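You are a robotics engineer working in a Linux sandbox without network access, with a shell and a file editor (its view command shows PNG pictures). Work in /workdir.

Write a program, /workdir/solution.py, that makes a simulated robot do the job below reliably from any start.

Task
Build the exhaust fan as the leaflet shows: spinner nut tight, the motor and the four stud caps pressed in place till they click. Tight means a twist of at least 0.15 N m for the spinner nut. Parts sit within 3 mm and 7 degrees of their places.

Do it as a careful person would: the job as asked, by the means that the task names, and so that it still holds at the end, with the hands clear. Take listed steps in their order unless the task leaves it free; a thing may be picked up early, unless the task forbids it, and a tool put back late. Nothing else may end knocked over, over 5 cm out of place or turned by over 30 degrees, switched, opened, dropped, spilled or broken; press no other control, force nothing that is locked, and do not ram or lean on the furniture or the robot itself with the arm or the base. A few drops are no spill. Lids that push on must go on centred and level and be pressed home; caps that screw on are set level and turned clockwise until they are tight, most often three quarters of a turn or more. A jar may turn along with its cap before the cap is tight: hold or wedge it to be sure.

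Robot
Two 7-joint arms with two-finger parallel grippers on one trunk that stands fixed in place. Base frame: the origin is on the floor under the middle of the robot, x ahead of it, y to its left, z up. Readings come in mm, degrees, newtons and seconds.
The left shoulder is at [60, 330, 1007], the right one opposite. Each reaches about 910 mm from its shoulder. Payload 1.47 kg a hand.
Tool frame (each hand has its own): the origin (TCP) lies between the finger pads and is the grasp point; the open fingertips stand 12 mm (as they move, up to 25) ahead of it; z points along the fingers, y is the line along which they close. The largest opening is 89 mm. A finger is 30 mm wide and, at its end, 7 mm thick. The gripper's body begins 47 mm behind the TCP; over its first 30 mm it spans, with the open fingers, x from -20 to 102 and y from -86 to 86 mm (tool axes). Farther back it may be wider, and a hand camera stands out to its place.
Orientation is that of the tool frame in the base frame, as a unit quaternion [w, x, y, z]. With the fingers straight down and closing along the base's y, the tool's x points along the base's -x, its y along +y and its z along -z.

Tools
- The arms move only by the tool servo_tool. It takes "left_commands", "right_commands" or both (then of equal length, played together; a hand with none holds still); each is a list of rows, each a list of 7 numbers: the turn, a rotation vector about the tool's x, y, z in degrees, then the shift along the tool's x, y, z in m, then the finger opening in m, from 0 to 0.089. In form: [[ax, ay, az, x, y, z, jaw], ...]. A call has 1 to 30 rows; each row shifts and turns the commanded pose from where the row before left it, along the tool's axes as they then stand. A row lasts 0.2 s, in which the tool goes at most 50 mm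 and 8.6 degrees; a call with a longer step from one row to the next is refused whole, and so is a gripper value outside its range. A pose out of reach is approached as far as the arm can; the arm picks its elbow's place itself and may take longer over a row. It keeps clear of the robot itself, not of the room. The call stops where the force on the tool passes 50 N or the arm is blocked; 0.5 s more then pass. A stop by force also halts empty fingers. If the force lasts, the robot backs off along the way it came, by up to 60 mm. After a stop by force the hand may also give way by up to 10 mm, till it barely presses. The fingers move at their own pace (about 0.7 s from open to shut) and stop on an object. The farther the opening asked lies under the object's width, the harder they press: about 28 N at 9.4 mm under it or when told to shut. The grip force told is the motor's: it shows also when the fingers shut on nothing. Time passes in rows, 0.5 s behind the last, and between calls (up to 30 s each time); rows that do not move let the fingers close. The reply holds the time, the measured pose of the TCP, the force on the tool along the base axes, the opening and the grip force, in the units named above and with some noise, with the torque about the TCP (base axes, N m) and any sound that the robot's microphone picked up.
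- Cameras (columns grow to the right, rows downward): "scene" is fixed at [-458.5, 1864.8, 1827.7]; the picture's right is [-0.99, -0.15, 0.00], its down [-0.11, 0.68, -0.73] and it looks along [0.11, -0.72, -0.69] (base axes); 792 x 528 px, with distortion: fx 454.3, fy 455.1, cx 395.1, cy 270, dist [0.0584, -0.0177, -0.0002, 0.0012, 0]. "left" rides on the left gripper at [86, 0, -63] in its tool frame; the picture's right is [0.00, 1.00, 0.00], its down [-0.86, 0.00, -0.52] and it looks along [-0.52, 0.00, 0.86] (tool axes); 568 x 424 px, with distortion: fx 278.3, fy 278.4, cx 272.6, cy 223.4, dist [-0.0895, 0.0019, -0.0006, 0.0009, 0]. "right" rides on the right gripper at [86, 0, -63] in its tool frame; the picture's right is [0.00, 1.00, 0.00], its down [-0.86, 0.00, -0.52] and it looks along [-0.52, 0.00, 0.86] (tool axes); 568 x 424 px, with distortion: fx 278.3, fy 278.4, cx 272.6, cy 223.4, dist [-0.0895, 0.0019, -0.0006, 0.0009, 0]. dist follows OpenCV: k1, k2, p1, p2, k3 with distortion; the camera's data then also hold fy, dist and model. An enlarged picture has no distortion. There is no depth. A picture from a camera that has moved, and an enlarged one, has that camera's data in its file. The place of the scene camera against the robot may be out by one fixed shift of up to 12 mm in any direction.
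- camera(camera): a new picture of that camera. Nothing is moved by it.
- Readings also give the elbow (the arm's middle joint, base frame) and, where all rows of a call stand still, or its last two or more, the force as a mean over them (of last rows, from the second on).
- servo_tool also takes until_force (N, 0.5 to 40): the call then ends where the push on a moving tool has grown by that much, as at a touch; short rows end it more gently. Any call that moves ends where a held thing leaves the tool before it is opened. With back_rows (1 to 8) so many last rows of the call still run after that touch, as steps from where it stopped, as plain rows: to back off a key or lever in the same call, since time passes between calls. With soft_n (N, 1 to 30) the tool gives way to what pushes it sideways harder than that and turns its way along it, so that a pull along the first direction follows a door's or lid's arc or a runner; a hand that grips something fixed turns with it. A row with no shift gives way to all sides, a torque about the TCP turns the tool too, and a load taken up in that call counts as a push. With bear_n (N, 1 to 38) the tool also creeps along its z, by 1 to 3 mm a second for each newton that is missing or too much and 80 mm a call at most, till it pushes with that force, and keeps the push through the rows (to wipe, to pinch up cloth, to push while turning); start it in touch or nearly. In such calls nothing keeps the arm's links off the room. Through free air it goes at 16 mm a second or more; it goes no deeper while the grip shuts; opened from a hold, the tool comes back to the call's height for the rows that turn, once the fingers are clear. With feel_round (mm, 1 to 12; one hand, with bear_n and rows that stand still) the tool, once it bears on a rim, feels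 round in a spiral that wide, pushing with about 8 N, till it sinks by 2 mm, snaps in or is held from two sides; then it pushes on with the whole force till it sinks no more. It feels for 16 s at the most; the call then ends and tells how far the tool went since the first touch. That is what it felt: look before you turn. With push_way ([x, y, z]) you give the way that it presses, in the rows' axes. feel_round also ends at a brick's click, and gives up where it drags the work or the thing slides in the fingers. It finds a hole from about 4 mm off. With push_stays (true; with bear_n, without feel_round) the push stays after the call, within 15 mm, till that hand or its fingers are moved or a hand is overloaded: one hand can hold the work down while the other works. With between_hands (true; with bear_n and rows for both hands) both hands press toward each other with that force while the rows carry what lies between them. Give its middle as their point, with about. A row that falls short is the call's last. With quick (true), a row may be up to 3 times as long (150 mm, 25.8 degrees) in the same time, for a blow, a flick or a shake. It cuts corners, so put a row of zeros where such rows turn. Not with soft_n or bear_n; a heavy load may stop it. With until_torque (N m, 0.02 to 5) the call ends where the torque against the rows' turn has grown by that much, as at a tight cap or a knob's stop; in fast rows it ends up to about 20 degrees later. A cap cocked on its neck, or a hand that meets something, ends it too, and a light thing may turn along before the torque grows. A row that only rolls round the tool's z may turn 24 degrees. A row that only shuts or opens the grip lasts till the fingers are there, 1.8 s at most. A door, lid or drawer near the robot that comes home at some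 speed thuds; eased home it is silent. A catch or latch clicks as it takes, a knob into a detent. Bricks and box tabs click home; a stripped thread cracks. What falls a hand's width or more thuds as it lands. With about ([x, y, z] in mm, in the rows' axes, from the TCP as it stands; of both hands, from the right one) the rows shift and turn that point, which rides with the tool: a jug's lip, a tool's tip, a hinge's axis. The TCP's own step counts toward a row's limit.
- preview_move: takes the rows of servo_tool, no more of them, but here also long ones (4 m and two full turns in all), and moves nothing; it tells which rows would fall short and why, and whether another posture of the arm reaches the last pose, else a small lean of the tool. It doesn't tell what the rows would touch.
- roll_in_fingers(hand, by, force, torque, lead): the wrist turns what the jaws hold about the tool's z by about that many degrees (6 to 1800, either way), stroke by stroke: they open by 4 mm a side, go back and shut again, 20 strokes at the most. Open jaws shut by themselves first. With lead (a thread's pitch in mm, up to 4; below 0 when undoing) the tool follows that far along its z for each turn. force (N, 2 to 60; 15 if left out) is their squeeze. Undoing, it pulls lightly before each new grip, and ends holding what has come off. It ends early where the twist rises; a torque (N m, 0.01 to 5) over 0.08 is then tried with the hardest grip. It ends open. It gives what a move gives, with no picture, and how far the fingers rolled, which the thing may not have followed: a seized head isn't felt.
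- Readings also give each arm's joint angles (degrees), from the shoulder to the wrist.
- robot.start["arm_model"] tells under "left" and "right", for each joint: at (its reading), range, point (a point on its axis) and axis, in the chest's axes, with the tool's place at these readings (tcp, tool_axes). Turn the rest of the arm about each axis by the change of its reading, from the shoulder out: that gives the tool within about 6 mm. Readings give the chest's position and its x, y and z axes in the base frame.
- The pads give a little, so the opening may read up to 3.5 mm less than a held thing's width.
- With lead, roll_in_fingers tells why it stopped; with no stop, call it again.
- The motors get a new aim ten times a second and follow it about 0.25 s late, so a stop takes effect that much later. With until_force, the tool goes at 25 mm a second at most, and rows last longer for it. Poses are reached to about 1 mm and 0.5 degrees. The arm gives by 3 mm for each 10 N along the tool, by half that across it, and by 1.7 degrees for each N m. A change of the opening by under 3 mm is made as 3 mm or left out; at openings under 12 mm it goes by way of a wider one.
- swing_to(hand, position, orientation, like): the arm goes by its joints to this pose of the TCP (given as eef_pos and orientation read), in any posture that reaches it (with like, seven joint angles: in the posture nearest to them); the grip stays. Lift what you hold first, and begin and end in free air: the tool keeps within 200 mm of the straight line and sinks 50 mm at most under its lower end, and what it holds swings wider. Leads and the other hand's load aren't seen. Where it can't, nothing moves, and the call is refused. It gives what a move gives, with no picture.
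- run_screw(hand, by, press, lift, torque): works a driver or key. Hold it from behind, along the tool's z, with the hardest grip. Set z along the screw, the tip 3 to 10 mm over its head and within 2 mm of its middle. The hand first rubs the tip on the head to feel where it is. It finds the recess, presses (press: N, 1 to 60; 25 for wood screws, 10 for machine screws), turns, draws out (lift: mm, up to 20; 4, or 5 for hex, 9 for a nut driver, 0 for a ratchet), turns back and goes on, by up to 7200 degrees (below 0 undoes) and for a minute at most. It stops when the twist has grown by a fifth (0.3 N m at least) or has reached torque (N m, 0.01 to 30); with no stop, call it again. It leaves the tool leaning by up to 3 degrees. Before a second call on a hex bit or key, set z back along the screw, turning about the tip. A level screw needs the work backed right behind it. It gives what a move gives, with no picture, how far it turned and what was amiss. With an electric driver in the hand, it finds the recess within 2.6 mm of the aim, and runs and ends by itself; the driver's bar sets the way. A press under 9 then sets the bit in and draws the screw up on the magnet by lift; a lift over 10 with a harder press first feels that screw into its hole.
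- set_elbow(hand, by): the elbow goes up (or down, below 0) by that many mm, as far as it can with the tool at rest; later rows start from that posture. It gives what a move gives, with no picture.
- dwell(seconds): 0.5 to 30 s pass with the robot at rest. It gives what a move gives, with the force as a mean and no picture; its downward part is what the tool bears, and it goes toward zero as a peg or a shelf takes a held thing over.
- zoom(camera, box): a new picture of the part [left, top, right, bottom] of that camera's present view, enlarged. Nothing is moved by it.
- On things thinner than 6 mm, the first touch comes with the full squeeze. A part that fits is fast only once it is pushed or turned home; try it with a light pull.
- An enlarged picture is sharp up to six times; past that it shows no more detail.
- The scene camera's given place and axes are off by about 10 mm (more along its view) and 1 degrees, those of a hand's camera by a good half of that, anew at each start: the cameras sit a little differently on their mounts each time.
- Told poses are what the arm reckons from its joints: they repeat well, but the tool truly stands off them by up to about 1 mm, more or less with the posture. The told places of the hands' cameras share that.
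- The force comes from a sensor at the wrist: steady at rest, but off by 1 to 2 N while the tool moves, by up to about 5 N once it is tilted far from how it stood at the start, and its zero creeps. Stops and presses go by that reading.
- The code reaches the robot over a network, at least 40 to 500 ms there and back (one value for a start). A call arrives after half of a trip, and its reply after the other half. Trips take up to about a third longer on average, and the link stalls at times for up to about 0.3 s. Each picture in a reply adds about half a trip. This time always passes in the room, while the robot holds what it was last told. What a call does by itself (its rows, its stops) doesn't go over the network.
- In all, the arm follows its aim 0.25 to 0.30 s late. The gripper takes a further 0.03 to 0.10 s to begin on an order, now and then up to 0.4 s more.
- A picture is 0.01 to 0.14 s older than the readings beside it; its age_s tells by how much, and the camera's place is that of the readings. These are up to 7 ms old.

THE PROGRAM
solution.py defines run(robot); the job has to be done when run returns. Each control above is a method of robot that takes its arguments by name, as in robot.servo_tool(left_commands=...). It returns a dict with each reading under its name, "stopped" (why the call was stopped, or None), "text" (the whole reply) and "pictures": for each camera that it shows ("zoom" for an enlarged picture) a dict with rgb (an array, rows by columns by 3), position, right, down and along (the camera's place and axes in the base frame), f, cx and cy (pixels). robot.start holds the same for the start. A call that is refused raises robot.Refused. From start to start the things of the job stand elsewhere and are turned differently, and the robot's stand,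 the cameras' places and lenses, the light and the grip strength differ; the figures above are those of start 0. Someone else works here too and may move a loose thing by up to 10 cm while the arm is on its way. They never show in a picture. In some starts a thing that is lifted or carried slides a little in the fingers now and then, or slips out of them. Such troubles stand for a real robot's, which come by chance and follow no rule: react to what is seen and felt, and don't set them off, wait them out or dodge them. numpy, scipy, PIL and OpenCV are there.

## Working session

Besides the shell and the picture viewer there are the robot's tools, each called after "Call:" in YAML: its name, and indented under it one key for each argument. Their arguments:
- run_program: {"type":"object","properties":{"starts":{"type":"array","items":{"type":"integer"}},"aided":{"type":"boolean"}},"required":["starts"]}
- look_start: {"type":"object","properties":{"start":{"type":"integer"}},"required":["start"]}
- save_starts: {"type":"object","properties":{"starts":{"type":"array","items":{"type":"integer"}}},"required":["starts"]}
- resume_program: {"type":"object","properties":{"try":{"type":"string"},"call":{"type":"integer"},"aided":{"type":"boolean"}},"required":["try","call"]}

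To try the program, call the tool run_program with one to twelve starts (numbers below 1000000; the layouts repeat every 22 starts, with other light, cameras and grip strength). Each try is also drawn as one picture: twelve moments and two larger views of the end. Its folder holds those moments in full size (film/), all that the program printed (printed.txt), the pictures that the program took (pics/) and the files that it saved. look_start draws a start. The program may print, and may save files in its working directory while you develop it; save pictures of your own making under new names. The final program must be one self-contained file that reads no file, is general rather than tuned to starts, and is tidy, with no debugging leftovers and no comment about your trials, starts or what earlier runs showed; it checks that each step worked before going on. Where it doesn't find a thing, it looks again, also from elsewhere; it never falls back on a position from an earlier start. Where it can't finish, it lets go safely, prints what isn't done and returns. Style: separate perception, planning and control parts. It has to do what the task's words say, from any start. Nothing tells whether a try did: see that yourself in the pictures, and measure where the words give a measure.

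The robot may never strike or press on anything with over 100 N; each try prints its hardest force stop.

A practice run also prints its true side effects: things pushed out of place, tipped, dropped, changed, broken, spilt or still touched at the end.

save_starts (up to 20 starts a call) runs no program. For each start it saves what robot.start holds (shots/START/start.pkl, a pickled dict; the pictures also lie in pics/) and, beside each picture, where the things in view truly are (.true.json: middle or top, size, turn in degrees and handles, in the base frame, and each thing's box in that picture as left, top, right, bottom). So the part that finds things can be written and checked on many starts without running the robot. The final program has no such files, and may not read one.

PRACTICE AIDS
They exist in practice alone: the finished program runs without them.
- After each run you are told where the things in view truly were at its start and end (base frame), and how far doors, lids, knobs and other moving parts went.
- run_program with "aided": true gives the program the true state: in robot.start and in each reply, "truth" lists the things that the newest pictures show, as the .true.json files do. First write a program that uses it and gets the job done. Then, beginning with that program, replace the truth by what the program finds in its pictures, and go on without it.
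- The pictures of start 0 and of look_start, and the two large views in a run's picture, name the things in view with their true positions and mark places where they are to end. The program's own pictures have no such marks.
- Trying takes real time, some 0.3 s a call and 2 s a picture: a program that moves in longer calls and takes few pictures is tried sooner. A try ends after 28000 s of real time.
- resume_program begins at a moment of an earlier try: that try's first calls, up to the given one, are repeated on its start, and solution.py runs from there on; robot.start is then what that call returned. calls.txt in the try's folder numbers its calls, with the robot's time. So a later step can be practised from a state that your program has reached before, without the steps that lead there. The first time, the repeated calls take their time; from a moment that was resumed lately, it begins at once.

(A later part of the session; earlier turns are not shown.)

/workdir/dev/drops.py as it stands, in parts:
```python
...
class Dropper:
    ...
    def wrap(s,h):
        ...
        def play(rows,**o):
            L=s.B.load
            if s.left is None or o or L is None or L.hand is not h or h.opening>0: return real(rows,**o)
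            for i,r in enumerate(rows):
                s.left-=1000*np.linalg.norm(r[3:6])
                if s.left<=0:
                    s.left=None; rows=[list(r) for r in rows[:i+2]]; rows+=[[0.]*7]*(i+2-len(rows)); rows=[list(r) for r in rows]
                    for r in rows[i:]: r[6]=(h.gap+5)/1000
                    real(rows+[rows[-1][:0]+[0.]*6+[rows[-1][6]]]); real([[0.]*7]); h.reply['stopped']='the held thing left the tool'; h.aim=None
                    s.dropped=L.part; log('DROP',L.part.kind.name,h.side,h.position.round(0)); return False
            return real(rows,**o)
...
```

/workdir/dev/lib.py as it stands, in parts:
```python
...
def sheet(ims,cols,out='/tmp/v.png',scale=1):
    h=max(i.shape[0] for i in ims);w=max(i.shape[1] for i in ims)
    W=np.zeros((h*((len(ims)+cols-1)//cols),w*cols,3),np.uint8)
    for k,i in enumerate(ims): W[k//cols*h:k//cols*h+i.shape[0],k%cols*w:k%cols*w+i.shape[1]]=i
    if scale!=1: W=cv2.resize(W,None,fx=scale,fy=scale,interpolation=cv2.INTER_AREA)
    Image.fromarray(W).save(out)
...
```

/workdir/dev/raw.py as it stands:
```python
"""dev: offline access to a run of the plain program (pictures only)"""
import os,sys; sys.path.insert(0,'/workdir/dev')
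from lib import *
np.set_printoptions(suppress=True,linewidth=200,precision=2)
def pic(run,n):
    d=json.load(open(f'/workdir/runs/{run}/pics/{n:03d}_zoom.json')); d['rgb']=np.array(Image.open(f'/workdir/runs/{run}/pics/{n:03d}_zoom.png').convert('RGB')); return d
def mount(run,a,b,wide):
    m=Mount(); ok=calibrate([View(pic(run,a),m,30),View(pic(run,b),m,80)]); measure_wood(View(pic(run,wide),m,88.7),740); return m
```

Call:
run_program:
  starts: [100023,100024,100025,100026,100027,100028,100029,100030,100031,100032,100033]

```text
start 100023: the program ran to its end; ended at 1086 s after 633 calls; force stops 0; side effects: none; picture: runs/050_start100023/film.png
truly, at the start (base frame, mm): exhaust fan frame middle [722.0, 66.0, 762.0], turned -104.0 degrees; blade hub middle [782.0, -243.0, 755.0], turned -90.0 degrees; orange fan vane middle [590.0, -146.0, 753.0], turned -90.0 degrees; orange fan vane middle [590.0, -246.0, 753.0], turned -90.0 degrees; orange fan vane middle [652.0, -146.0, 753.0], turned -90.0 degrees; orange fan vane middle [652.0, -246.0, 753.0], turned -90.0 degrees; orange fan vane middle [714.0, -146.0, 753.0], turned -90.0 degrees; wire guard middle [732.0, 331.0, 776.0], turned -94.0 degrees; square motor middle [782.0, -137.0, 772.0], turned -90.0 degrees; spinner nut middle [714.0, -243.0, 753.0], turned -90.0 degrees; stud cap middle [606.0, 416.0, 751.0], turned -94.0 degrees; stud cap middle [602.0, 366.0, 751.0], turned -94.0 degrees; stud cap middle [599.0, 317.0, 751.0], turned -94.0 degrees; stud cap middle [595.0, 267.0, 751.0], turned -94.0 degrees; vane tray middle [690.0, -195.0, 747.0], turned -90.0 degrees
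truly, at the end (base frame, mm): exhaust fan frame middle [689.0, 79.0, 762.0], turned -104.0 degrees; blade hub middle [690.0, 79.0, 780.0], turned -106.0 degrees; orange fan vane middle [678.0, 37.0, 782.0], turned -106.0 degrees; orange fan vane middle [724.0, 105.0, 782.0], turned 38.0 degrees; orange fan vane middle [725.0, 54.0, 782.0], turned -34.0 degrees; orange fan vane middle [647.0, 77.0, 782.0], turned -178.0 degrees; orange fan vane middle [675.0, 119.0, 782.0], turned 110.0 degrees; wire guard middle [690.0, 79.0, 798.0], turned -104.0 degrees; square motor middle [689.0, 79.0, 772.0], turned -104.0 degrees; spinner nut middle [689.0, 79.0, 800.0], turned -64.0 degrees; stud cap middle [596.0, 23.0, 776.0], turned -104.0 degrees; stud cap middle [633.0, 172.0, 776.0], turned -141.0 degrees; stud cap middle [783.0, 135.0, 776.0], turned -87.0 degrees; stud cap middle [745.0, -15.0, 776.0], turned -145.0 degrees; guard tray middle [700.0, 334.0, 746.0], turned -94.0 degrees; vane tray middle [689.0, -196.0, 747.0], turned -90.0 degrees
The fan is built.

start 100024: the program ran to its end; ended at 964 s after 601 calls; force stops 0; side effects: none; picture: runs/050_start100024/film.png
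truly, at the start (base frame, mm): exhaust fan frame middle [705.0, 153.0, 762.0], turned -92.0 degrees; blade hub middle [790.0, -152.0, 755.0], turned -89.0 degrees; orange fan vane middle [597.0, -59.0, 753.0], turned -89.0 degrees; orange fan vane middle [599.0, -159.0, 753.0], turned -89.0 degrees; orange fan vane middle [659.0, -58.0, 753.0], turned -89.0 degrees; orange fan vane middle [661.0, -158.0, 753.0], turned -89.0 degrees; orange fan vane middle [721.0, -57.0, 753.0], turned -89.0 degrees; wire guard middle [724.0, 411.0, 776.0], turned -95.0 degrees; square motor middle [789.0, -46.0, 772.0], turned -89.0 degrees; spinner nut middle [722.0, -153.0, 753.0], turned -89.0 degrees; stud cap middle [599.0, 497.0, 751.0], turned -95.0 degrees; stud cap middle [595.0, 447.0, 751.0], turned -95.0 degrees; stud cap middle [591.0, 397.0, 751.0], turned -95.0 degrees; stud cap middle [586.0, 348.0, 751.0], turned -95.0 degrees; guard tray middle [692.0, 414.0, 746.0], turned -95.0 degrees; vane tray middle [698.0, -106.0, 747.0], turned -89.0 degrees
truly, at the end (base frame, mm): exhaust fan frame middle [704.0, 153.0, 762.0], turned -92.0 degrees; blade hub middle [705.0, 154.0, 780.0], turned -94.0 degrees; orange fan vane middle [701.0, 111.0, 782.0], turned -94.0 degrees; orange fan vane middle [732.0, 187.0, 782.0], turned 50.0 degrees; orange fan vane middle [744.0, 137.0, 782.0], turned -22.0 degrees; orange fan vane middle [663.0, 143.0, 782.0], turned -166.0 degrees; orange fan vane middle [682.0, 190.0, 782.0], turned 122.0 degrees; wire guard middle [705.0, 153.0, 798.0], turned -92.0 degrees; square motor middle [704.0, 153.0, 772.0], turned -92.0 degrees; spinner nut middle [704.0, 153.0, 800.0], turned -84.0 degrees; stud cap middle [624.0, 79.0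, 776.0], turned -79.0 degrees; stud cap middle [630.0, 233.0, 776.0], turned -137.0 degrees; stud cap middle [784.0, 227.0, 776.0], turned -74.0 degrees; stud cap middle [778.0, 73.0, 776.0], turned -149.0 degrees; guard tray middle [692.0, 414.0, 746.0], turned -95.0 degrees; vane tray middle [697.0, -106.0, 747.0], turned -89.0 degrees
Looking again: the spinner nut is not seen where it should be.
The fan is built.

start 100025: the program ran to its end; ended at 1079 s after 596 calls; force stops 0; side effects: none; picture: runs/050_start100025/film.png
truly, at the start (base frame, mm): exhaust fan frame middle [703.0, 68.0, 762.0], turned -81.0 degrees; blade hub middle [779.0, -259.0, 755.0], turned -95.0 degrees; orange fan vane middle [597.0, -147.0, 753.0], turned -95.0 degrees; orange fan vane middle [588.0, -246.0, 753.0], turned -95.0 degrees; orange fan vane middle [658.0, -152.0, 753.0], turned -95.0 degrees; orange fan vane middle [650.0, -252.0, 753.0], turned -95.0 degrees; orange fan vane middle [720.0, -157.0, 753.0], turned -95.0 degrees; wire guard middle [724.0, 321.0, 776.0], turned -90.0 degrees; square motor middle [789.0, -154.0, 772.0], turned -95.0 degrees; spinner nut middle [712.0, -254.0, 753.0], turned -95.0 degrees; stud cap middle [592.0, 397.0, 751.0], turned -90.0 degrees; stud cap middle [592.0, 347.0, 751.0], turned -90.0 degrees; stud cap middle [592.0, 297.0, 751.0], turned -90.0 degrees; stud cap middle [591.0, 247.0, 751.0], turned -90.0 degrees; vane tray middle [692.0, -204.0, 747.0], turned -95.0 degrees; guard tray middle [692.0, 322.0, 746.0], turned -90.0 degrees
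truly, at the end (base frame, mm): exhaust fan frame middle [686.0, 75.0, 762.0], turned -82.0 degrees; blade hub middle [686.0, 75.0, 780.0], turned -83.0 degrees; orange fan vane middle [691.0, 32.0, 782.0], turned -83.0 degrees; orange fan vane middle [707.0, 112.0, 782.0], turned 61.0 degrees; orange fan vane middle [729.0, 66.0, 782.0], turned -11.0 degrees; orange fan vane middle [647.0, 57.0, 782.0], turned -155.0 degrees; orange fan vane middle [657.0, 106.0, 782.0], turned 133.0 degrees; wire guard middle [686.0, 74.0, 798.0], turned -82.0 degrees; square motor middle [686.0, 75.0, 772.0], turned -82.0 degrees; spinner nut middle [686.0, 75.0, 800.0], turned -80.0 degrees; stud cap middle [599.0, 140.0, 776.0], turned -117.0 degrees; stud cap middle [774.0, 10.0, 776.0], turned -113.0 degrees; stud cap middle [751.0, 162.0, 776.0], turned -52.0 degrees; stud cap middle [621.0, -13.0, 776.0], turned -43.0 degrees; guard tray middle [692.0, 322.0, 746.0], turned -90.0 degrees; vane tray middle [692.0, -204.0, 747.0], turned -95.0 degrees
The fan is built.

start 100026: the program ran to its end; ended at 1011 s after 600 calls; force stops 0; side effects: none; picture: runs/050_start100026/film.png
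truly, at the start (base frame, mm): exhaust fan frame middle [740.0, 126.0, 762.0], turned -95.0 degrees; blade hub middle [801.0, -198.0, 755.0], turned -90.0 degrees; orange fan vane middle [608.0, -103.0, 753.0], turned -90.0 degrees; orange fan vane middle [609.0, -203.0, 753.0], turned -90.0 degrees; orange fan vane middle [670.0, -102.0, 753.0], turned -90.0 degrees; orange fan vane middle [671.0, -202.0, 753.0], turned -90.0 degrees; orange fan vane middle [732.0, -102.0, 753.0], turned -90.0 degrees; wire guard middle [725.0, 386.0, 776.0], turned -88.0 degrees; square motor middle [800.0, -92.0, 772.0], turned -90.0 degrees; spinner nut middle [733.0, -199.0, 753.0], turned -90.0 degrees; stud cap middle [591.0, 457.0, 751.0], turned -88.0 degrees; stud cap middle [593.0, 407.0, 751.0], turned -88.0 degrees; stud cap middle [594.0, 357.0, 751.0], turned -88.0 degrees; stud cap middle [596.0, 307.0, 751.0], turned -88.0 degrees; guard tray middle [693.0, 385.0, 746.0], turned -88.0 degrees; vane tray middle [708.0, -151.0, 747.0], turned -90.0 degrees
truly, at the end (base frame, mm): exhaust fan frame middle [712.0, 135.0, 762.0], turned -94.0 degrees; blade hub middle [712.0, 135.0, 780.0], turned -95.0 degrees; orange fan vane middle [708.0, 92.0, 782.0], turned -95.0 degrees; orange fan vane middle [740.0, 168.0, 782.0], turned 49.0 degrees; orange fan vane middle [751.0, 118.0, 782.0], turned -23.0 degrees; orange fan vane middle [670.0, 126.0, 782.0], turned -167.0 degrees; orange fan vane middle [690.0, 172.0, 782.0], turned 121.0 degrees; wire guard middle [713.0, 135.0, 798.0], turned -94.0 degrees; square motor middle [712.0, 135.0, 772.0], turned -94.0 degrees; spinner nut middle [712.0, 135.0, 800.0], turned -77.0 degrees; stud cap middle [629.0,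 64.0, 776.0], turned -68.0 degrees; stud cap middle [641.0, 218.0, 776.0], turned -150.0 degrees; stud cap middle [783.0, 53.0, 776.0], turned -138.0 degrees; stud cap middle [794.0, 206.0, 776.0], turned -88.0 degrees; guard tray middle [693.0, 385.0, 746.0], turned -88.0 degrees; vane tray middle [709.0, -152.0, 747.0], turned -90.0 degrees
The fan is built.

start 100027: the program ran to its end; ended at 981 s after 584 calls; force stops 0; side effects: none; picture: runs/050_start100027/film.png
truly, at the start (base frame, mm): exhaust fan frame middle [735.0, 73.0, 762.0], turned -83.0 degrees; blade hub middle [791.0, -261.0, 755.0], turned -97.0 degrees; orange fan vane middle [613.0, -141.0, 753.0], turned -97.0 degrees; orange fan vane middle [601.0, -240.0, 753.0], turned -97.0 degrees; orange fan vane middle [675.0, -149.0, 753.0], turned -97.0 degrees; orange fan vane middle [662.0, -248.0, 753.0], turned -97.0 degrees; orange fan vane middle [736.0, -157.0, 753.0], turned -97.0 degrees; wire guard middle [734.0, 328.0, 776.0], turned -94.0 degrees; square motor middle [804.0, -156.0, 772.0], turned -97.0 degrees; spinner nut middle [724.0, -252.0, 753.0], turned -97.0 degrees; stud cap middle [607.0, 412.0, 751.0], turned -94.0 degrees; stud cap middle [604.0, 362.0, 751.0], turned -94.0 degrees; stud cap middle [600.0, 312.0, 751.0], turned -94.0 degrees; stud cap middle [597.0, 262.0, 751.0], turned -94.0 degrees; vane tray middle [706.0, -202.0, 747.0], turned -97.0 degrees
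truly, at the end (base frame, mm): exhaust fan frame middle [697.0, 87.0, 762.0], turned -84.0 degrees; blade hub middle [697.0, 87.0, 780.0], turned -85.0 degrees; orange fan vane middle [701.0, 44.0, 782.0], turned -85.0 degrees; orange fan vane middle [719.0, 124.0, 782.0], turned 59.0 degrees; orange fan vane middle [739.0, 78.0, 782.0], turned -13.0 degrees; orange fan vane middle [669.0, 119.0, 782.0], turned 131.0 degrees; orange fan vane middle [658.0, 70.0, 782.0], turned -157.0 degrees; wire guard middle [697.0, 87.0, 798.0], turned -84.0 degrees; square motor middle [697.0, 87.0, 772.0], turned -83.0 degrees; spinner nut middle [697.0, 87.0, 800.0], turned -89.0 degrees; stud cap middle [629.0, 2.0, 776.0], turned -63.0 degrees; stud cap middle [611.0, 155.0, 776.0], turned -122.0 degrees; stud cap middle [782.0, 20.0, 776.0], turned -142.0 degrees; stud cap middle [765.0, 173.0, 776.0], turned -42.0 degrees; guard tray middle [702.0, 330.0, 746.0], turned -94.0 degrees; vane tray middle [706.0, -202.0, 747.0], turned -97.0 degrees
The fan is built.

start 100028: the program ran to its end; ended at 1192 s after 603 calls; force stops 0; side effects: none; picture: runs/050_start100028/film.png
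truly, at the start (base frame, mm): exhaust fan frame middle [724.0, 23.0, 762.0], turned -81.0 degrees; blade hub middle [780.0, -304.0, 755.0], turned -96.0 degrees; orange fan vane middle [599.0, -189.0, 753.0], turned -96.0 degrees; orange fan vane middle [589.0, -289.0, 753.0], turned -96.0 degrees; orange fan vane middle [660.0, -195.0, 753.0], turned -96.0 degrees; orange fan vane middle [650.0, -295.0, 753.0], turned -96.0 degrees; orange fan vane middle [722.0, -202.0, 753.0], turned -96.0 degrees; wire guard middle [722.0, 275.0, 776.0], turned -90.0 degrees; square motor middle [790.0, -199.0, 772.0], turned -96.0 degrees; spinner nut middle [712.0, -298.0, 753.0], turned -96.0 degrees; stud cap middle [590.0, 350.0, 751.0], turned -90.0 degrees; stud cap middle [590.0, 300.0, 751.0], turned -90.0 degrees; stud cap middle [590.0, 250.0, 751.0], turned -90.0 degrees; stud cap middle [590.0, 200.0, 751.0], turned -90.0 degrees; guard tray middle [690.0, 275.0, 746.0], turned -90.0 degrees
truly, at the end (base frame, mm): exhaust fan frame middle [679.0, 30.0, 762.0], turned -82.0 degrees; blade hub middle [679.0, 30.0, 780.0], turned -83.0 degrees; orange fan vane middle [684.0, -13.0, 782.0], turned -83.0 degrees; orange fan vane middle [700.0, 68.0, 782.0], turned 61.0 degrees; orange fan vane middle [721.0, 22.0, 782.0], turned -11.0 degrees; orange fan vane middle [640.0, 12.0, 782.0], turned -155.0 degrees; orange fan vane middle [650.0, 62.0, 782.0], turned 133.0 degrees; wire guard middle [678.0, 30.0, 798.0], turned -82.0 degrees; square motor middle [679.0, 30.0, 772.0], turned -82.0 degrees; spinner nut middle [679.0, 30.0, 800.0], turned -88.0 degrees; stud cap middle [766.0, -35.0, 776.0], turned -124.0 degrees; stud cap middle [744.0, 118.0, 776.0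], turned -59.0 degrees; stud cap middle [591.0, 95.0, 776.0], turned -89.0 degrees; stud cap middle [614.0, -57.0, 776.0], turned -34.0 degrees; guard tray middle [690.0, 275.0, 746.0], turned -90.0 degrees; vane tray middle [692.0, -247.0, 747.0], turned -96.0 degrees
The fan is built.

start 100029: the program ran to its end; ended at 1157 s after 626 calls; force stops 0; side effects: none; picture: runs/050_start100029/film.png
truly, at the start (base frame, mm): exhaust fan frame middle [699.0, 30.0, 762.0], turned -86.0 degrees; blade hub middle [782.0, -290.0, 755.0], turned -90.0 degrees; orange fan vane middle [590.0, -195.0, 753.0], turned -90.0 degrees; orange fan vane middle [590.0, -295.0, 753.0], turned -90.0 degrees; orange fan vane middle [652.0, -194.0, 753.0], turned -90.0 degrees; orange fan vane middle [652.0, -294.0, 753.0], turned -90.0 degrees; orange fan vane middle [714.0, -194.0, 753.0], turned -90.0 degrees; wire guard middle [740.0, 280.0, 776.0], turned -95.0 degrees; square motor middle [782.0, -184.0, 772.0], turned -90.0 degrees; spinner nut middle [714.0, -291.0, 753.0], turned -90.0 degrees; stud cap middle [615.0, 366.0, 751.0], turned -95.0 degrees; stud cap middle [611.0, 316.0, 751.0], turned -95.0 degrees; stud cap middle [607.0, 266.0, 751.0], turned -95.0 degrees; stud cap middle [603.0, 216.0, 751.0], turned -95.0 degrees; vane tray middle [690.0, -243.0, 747.0], turned -90.0 degrees
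truly, at the end (base frame, mm): exhaust fan frame middle [674.0, 40.0, 762.0], turned -85.0 degrees; blade hub middle [674.0, 40.0, 780.0], turned -88.0 degrees; orange fan vane middle [676.0, -3.0, 782.0], turned -87.0 degrees; orange fan vane middle [698.0, 76.0, 782.0], turned 57.0 degrees; orange fan vane middle [716.0, 29.0, 782.0], turned -15.0 degrees; orange fan vane middle [634.0, 25.0, 782.0], turned -159.0 degrees; orange fan vane middle [647.0, 74.0, 782.0], turned 129.0 degrees; wire guard middle [674.0, 40.0, 798.0], turned -85.0 degrees; square motor middle [674.0, 40.0, 772.0], turned -85.0 degrees; spinner nut middle [674.0, 40.0, 800.0], turned -67.0 degrees; stud cap middle [604.0, -43.0, 776.0], turned -70.0 degrees; stud cap middle [744.0, 124.0, 776.0], turned -68.0 degrees; stud cap middle [757.0, -30.0, 776.0], turned -118.0 degrees; stud cap middle [590.0, 110.0, 776.0], turned -110.0 degrees; guard tray middle [708.0, 283.0, 746.0], turned -95.0 degrees; vane tray middle [689.0, -243.0, 747.0], turned -90.0 degrees
The fan is built.

start 100030: the program ran to its end; ended at 1115 s after 660 calls; force stops 0; side effects: none; picture: runs/050_start100030/film.png
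truly, at the start (base frame, mm): exhaust fan frame middle [721.0, 50.0, 762.0], turned -86.0 degrees; blade hub middle [795.0, -240.0, 755.0], turned -85.0 degrees; orange fan vane middle [596.0, -160.0, 753.0], turned -85.0 degrees; orange fan vane middle [604.0, -260.0, 753.0], turned -85.0 degrees; orange fan vane middle [658.0, -155.0, 753.0], turned -85.0 degrees; orange fan vane middle [666.0, -255.0, 753.0], turned -85.0 degrees; orange fan vane middle [719.0, -150.0, 753.0], turned -85.0 degrees; wire guard middle [740.0, 329.0, 776.0], turned -98.0 degrees; square motor middle [786.0, -135.0, 772.0], turned -85.0 degrees; spinner nut middle [727.0, -246.0, 753.0], turned -85.0 degrees; stud cap middle [620.0, 423.0, 751.0], turned -98.0 degrees; stud cap middle [613.0, 373.0, 751.0], turned -98.0 degrees; stud cap middle [606.0, 324.0, 751.0], turned -98.0 degrees; stud cap middle [599.0, 274.0, 751.0], turned -98.0 degrees
truly, at the end (base frame, mm): exhaust fan frame middle [687.0, 67.0, 762.0], turned -85.0 degrees; blade hub middle [687.0, 67.0, 780.0], turned -86.0 degrees; orange fan vane middle [690.0, 24.0, 782.0], turned -86.0 degrees; orange fan vane middle [710.0, 103.0, 782.0], turned 58.0 degrees; orange fan vane middle [729.0, 56.0, 782.0], turned -14.0 degrees; orange fan vane middle [648.0, 51.0, 782.0], turned -158.0 degrees; orange fan vane middle [660.0, 100.0, 782.0], turned 130.0 degrees; wire guard middle [687.0, 67.0, 798.0], turned -85.0 degrees; square motor middle [687.0, 67.0, 772.0], turned -86.0 degrees; spinner nut middle [687.0, 67.0, 800.0], turned -67.0 degrees; stud cap middle [616.0, -16.0, 776.0], turned -76.0 degrees; stud cap middle [604.0, 138.0, 776.0], turned -129.0 degrees; stud cap middle [758.0, 150.0, 776.0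], turned -68.0 degrees; stud cap middle [770.0, -4.0, 776.0], turned -152.0 degrees; guard tray middle [709.0, 334.0, 746.0], turned -98.0 degrees; vane tray middle [699.0, -200.0, 747.0], turned -85.0 degrees
Looking again: the hub is not seen where it should be.
Looking again: the left hand did not get there: stopped in row 6 (left hand): the held thing left the tool; the commanded pose is now the measured one.
The fan is built.

start 100031: the program ran to its end; ended at 930 s after 568 calls; force stops 0; side effects: none; picture: runs/050_start100031/film.png
truly, at the start (base frame, mm): exhaust fan frame middle [703.0, 103.0, 762.0], turned -90.0 degrees; blade hub middle [782.0, -193.0, 755.0], turned -90.0 degrees; orange fan vane middle [590.0, -96.0, 753.0], turned -90.0 degrees; orange fan vane middle [590.0, -196.0, 753.0], turned -90.0 degrees; orange fan vane middle [652.0, -96.0, 753.0], turned -90.0 degrees; orange fan vane middle [652.0, -196.0, 753.0], turned -90.0 degrees; orange fan vane middle [714.0, -96.0, 753.0], turned -90.0 degrees; wire guard middle [736.0, 355.0, 776.0], turned -86.0 degrees; square motor middle [782.0, -87.0, 772.0], turned -90.0 degrees; spinner nut middle [714.0, -193.0, 753.0], turned -90.0 degrees; stud cap middle [599.0, 421.0, 751.0], turned -86.0 degrees; stud cap middle [602.0, 371.0, 751.0], turned -86.0 degrees; stud cap middle [605.0, 322.0, 751.0], turned -86.0 degrees; stud cap middle [608.0, 272.0, 751.0], turned -86.0 degrees; vane tray middle [690.0, -145.0, 747.0], turned -90.0 degrees; guard tray middle [704.0, 353.0, 746.0], turned -86.0 degrees
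truly, at the end (base frame, mm): exhaust fan frame middle [703.0, 104.0, 762.0], turned -90.0 degrees; blade hub middle [703.0, 104.0, 780.0], turned -90.0 degrees; orange fan vane middle [703.0, 61.0, 782.0], turned -90.0 degrees; orange fan vane middle [728.0, 138.0, 782.0], turned 54.0 degrees; orange fan vane middle [744.0, 90.0, 782.0], turned -18.0 degrees; orange fan vane middle [662.0, 90.0, 782.0], turned -162.0 degrees; orange fan vane middle [678.0, 139.0, 782.0], turned 126.0 degrees; wire guard middle [704.0, 103.0, 798.0], turned -90.0 degrees; square motor middle [703.0, 104.0, 772.0], turned -90.0 degrees; spinner nut middle [703.0, 104.0, 800.0], turned -78.0 degrees; stud cap middle [625.0, 180.0, 776.0], turned -119.0 degrees; stud cap middle [780.0, 27.0, 776.0], turned -124.0 degrees; stud cap middle [779.0, 181.0, 776.0], turned -51.0 degrees; stud cap middle [626.0, 26.0, 776.0], turned -35.0 degrees; guard tray middle [704.0, 353.0, 746.0], turned -86.0 degrees; vane tray middle [689.0, -145.0, 747.0], turned -90.0 degrees
The fan is built.

start 100032: the program ran to its end; ended at 1181 s after 609 calls; force stops 0; side effects: none; picture: runs/050_start100032/film.png
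truly, at the start (base frame, mm): exhaust fan frame middle [696.0, 70.0, 762.0], turned -88.0 degrees; blade hub middle [788.0, -255.0, 755.0], turned -94.0 degrees; orange fan vane middle [604.0, -144.0, 753.0], turned -94.0 degrees; orange fan vane middle [597.0, -244.0, 753.0], turned -94.0 degrees; orange fan vane middle [666.0, -149.0, 753.0], turned -94.0 degrees; orange fan vane middle [659.0, -248.0, 753.0], turned -94.0 degrees; orange fan vane middle [728.0, -153.0, 753.0], turned -94.0 degrees; wire guard middle [740.0, 326.0, 776.0], turned -93.0 degrees; square motor middle [796.0, -149.0, 772.0], turned -94.0 degrees; spinner nut middle [721.0, -250.0, 753.0], turned -94.0 degrees; stud cap middle [612.0, 407.0, 751.0], turned -93.0 degrees; stud cap middle [610.0, 357.0, 751.0], turned -93.0 degrees; stud cap middle [607.0, 307.0, 751.0], turned -93.0 degrees; stud cap middle [605.0, 258.0, 751.0], turned -93.0 degrees
truly, at the end (base frame, mm): exhaust fan frame middle [696.0, 70.0, 762.0], turned -88.0 degrees; blade hub middle [696.0, 70.0, 780.0], turned -87.0 degrees; orange fan vane middle [698.0, 27.0, 782.0], turned -87.0 degrees; orange fan vane middle [720.0, 106.0, 782.0], turned 57.0 degrees; orange fan vane middle [738.0, 59.0, 782.0], turned -15.0 degrees; orange fan vane middle [656.0, 55.0, 782.0], turned -159.0 degrees; orange fan vane middle [669.0, 103.0, 782.0], turned 129.0 degrees; wire guard middle [696.0, 70.0, 798.0], turned -88.0 degrees; square motor middle [696.0, 70.0, 772.0], turned -88.0 degrees; spinner nut middle [696.0, 70.0, 800.0], turned -58.0 degrees; stud cap middle [622.0, -10.0, 776.0], turned -76.0 degrees; stud cap middle [616.0, 144.0, 776.0], turned -120.0 degrees; stud cap middle [776.0, -4.0, 776.0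], turned -141.0 degrees; stud cap middle [770.0, 150.0, 776.0], turned -47.0 degrees; guard tray middle [709.0, 328.0, 746.0], turned -93.0 degrees; vane tray middle [699.0, -200.0, 747.0], turned -94.0 degrees
The fan is built.

start 100033: the program ran to its end; ended at 990 s after 620 calls; force stops 0; side effects: none; picture: runs/050_start100033/film.png
truly, at the start (base frame, mm): exhaust fan frame middle [706.0, 82.0, 762.0], turned -93.0 degrees; blade hub middle [782.0, -243.0, 755.0], turned -90.0 degrees; orange fan vane middle [590.0, -146.0, 753.0], turned -90.0 degrees; orange fan vane middle [590.0, -246.0, 753.0], turned -90.0 degrees; orange fan vane middle [652.0, -146.0, 753.0], turned -90.0 degrees; orange fan vane middle [652.0, -246.0, 753.0], turned -90.0 degrees; orange fan vane middle [714.0, -146.0, 753.0], turned -90.0 degrees; wire guard middle [734.0, 335.0, 776.0], turned -85.0 degrees; square motor middle [782.0, -137.0, 772.0], turned -90.0 degrees; spinner nut middle [714.0, -243.0, 753.0], turned -90.0 degrees; stud cap middle [596.0, 399.0, 751.0], turned -85.0 degrees; stud cap middle [600.0, 349.0, 751.0], turned -85.0 degrees; stud cap middle [605.0, 299.0, 751.0], turned -85.0 degrees; stud cap middle [609.0, 249.0, 751.0], turned -85.0 degrees; vane tray middle [690.0, -195.0, 747.0], turned -90.0 degrees
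truly, at the end (base frame, mm): exhaust fan frame middle [692.0, 86.0, 762.0], turned -93.0 degrees; blade hub middle [692.0, 86.0, 780.0], turned -96.0 degrees; orange fan vane middle [687.0, 43.0, 782.0], turned -95.0 degrees; orange fan vane middle [720.0, 118.0, 782.0], turned 48.0 degrees; orange fan vane middle [731.0, 69.0, 782.0], turned -24.0 degrees; orange fan vane middle [650.0, 77.0, 782.0], turned -168.0 degrees; orange fan vane middle [670.0, 124.0, 782.0], turned 120.0 degrees; wire guard middle [692.0, 86.0, 798.0], turned -93.0 degrees; square motor middle [692.0, 86.0, 772.0], turned -93.0 degrees; spinner nut middle [692.0, 86.0, 800.0], turned -62.0 degrees; stud cap middle [764.0, 5.0, 776.0], turned -150.0 degrees; stud cap middle [773.0, 159.0, 776.0], turned -61.0 degrees; stud cap middle [619.0, 167.0, 776.0], turned -116.0 degrees; stud cap middle [611.0, 13.0, 776.0], turned -44.0 degrees; guard tray middle [702.0, 333.0, 746.0], turned -85.0 degrees; vane tray middle [689.0, -195.0, 747.0], turned -90.0 degrees
The fan is built.
```

```bash
cd /workdir/dev; cat > t_.py <<'E'
from raw import *
run='049_start100017'
nums=sorted(int(os.path.basename(f).split('_')[0]) for f in glob.glob(f'/workdir/runs/{run}/pics/*_zoom.png'))
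wide=[n for n in nums if pic(run,n)['f']<300]; print(wide)
first=[n for n in wide if n>110][0]; i=nums.index(first)
ims=[]
for n in nums[i-4:i+1]+[wide[wide.index(first)+1]]:
    d=pic(run,n); im=d['rgb'].copy(); cv2.putText(im,str(n),(5,20),0,.7,(255,0,0),2); ims.append(im)
    print(n,d['position'],d['f'])
sheet(ims,3)
E
python t_.py
```

```text
[23, 27, 47, 79, 508, 519, 532, 536, 549]
480 [769.3, 38.7, 934.1] 561.9
498 [769.6, 38.8, 934.3] 561.6
500 [812.5, 316.9, 943.8] 395.4
502 [812.4, 315.7, 901.0] 334.3
508 [772.9, 65.5, 944.6] 295.6
519 [769.5, 38.7, 910.0] 243.1
```

View /tmp/v.png

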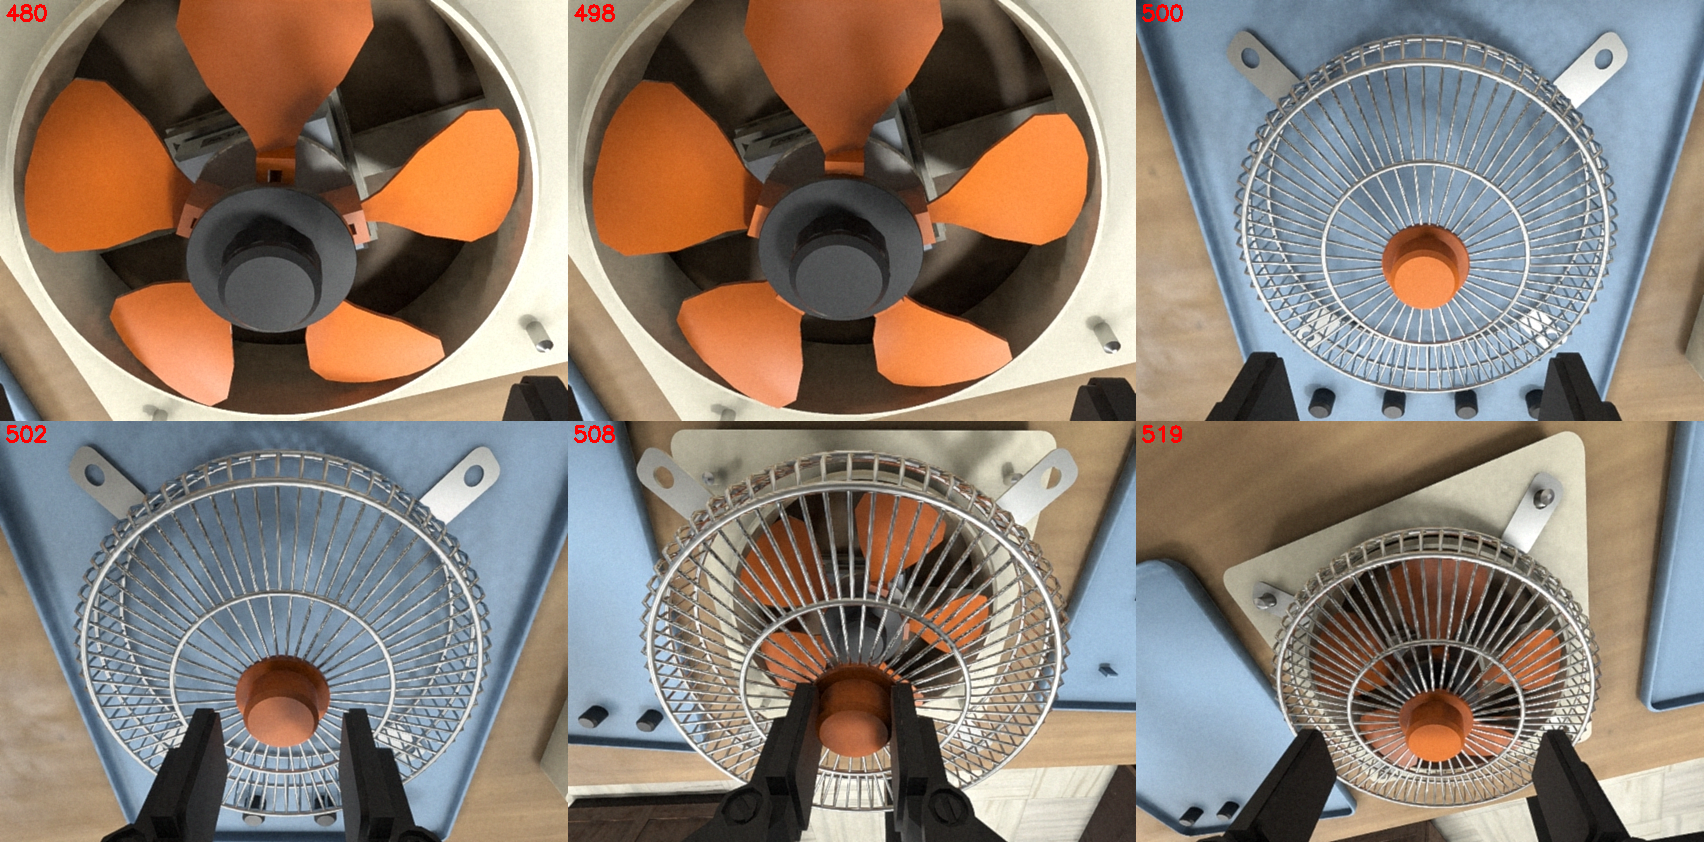

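```bash
cd /workdir && cmp solution.py dev/final_v4.py && echo same && python3 -m py_compile solution.py && echo compiles && wc -l solution.py && grep -nE "open\(|np\.load|pickle|imread|imwrite|truth" solution.py | head
```

```text
same
compiles
2112 solution.py
```

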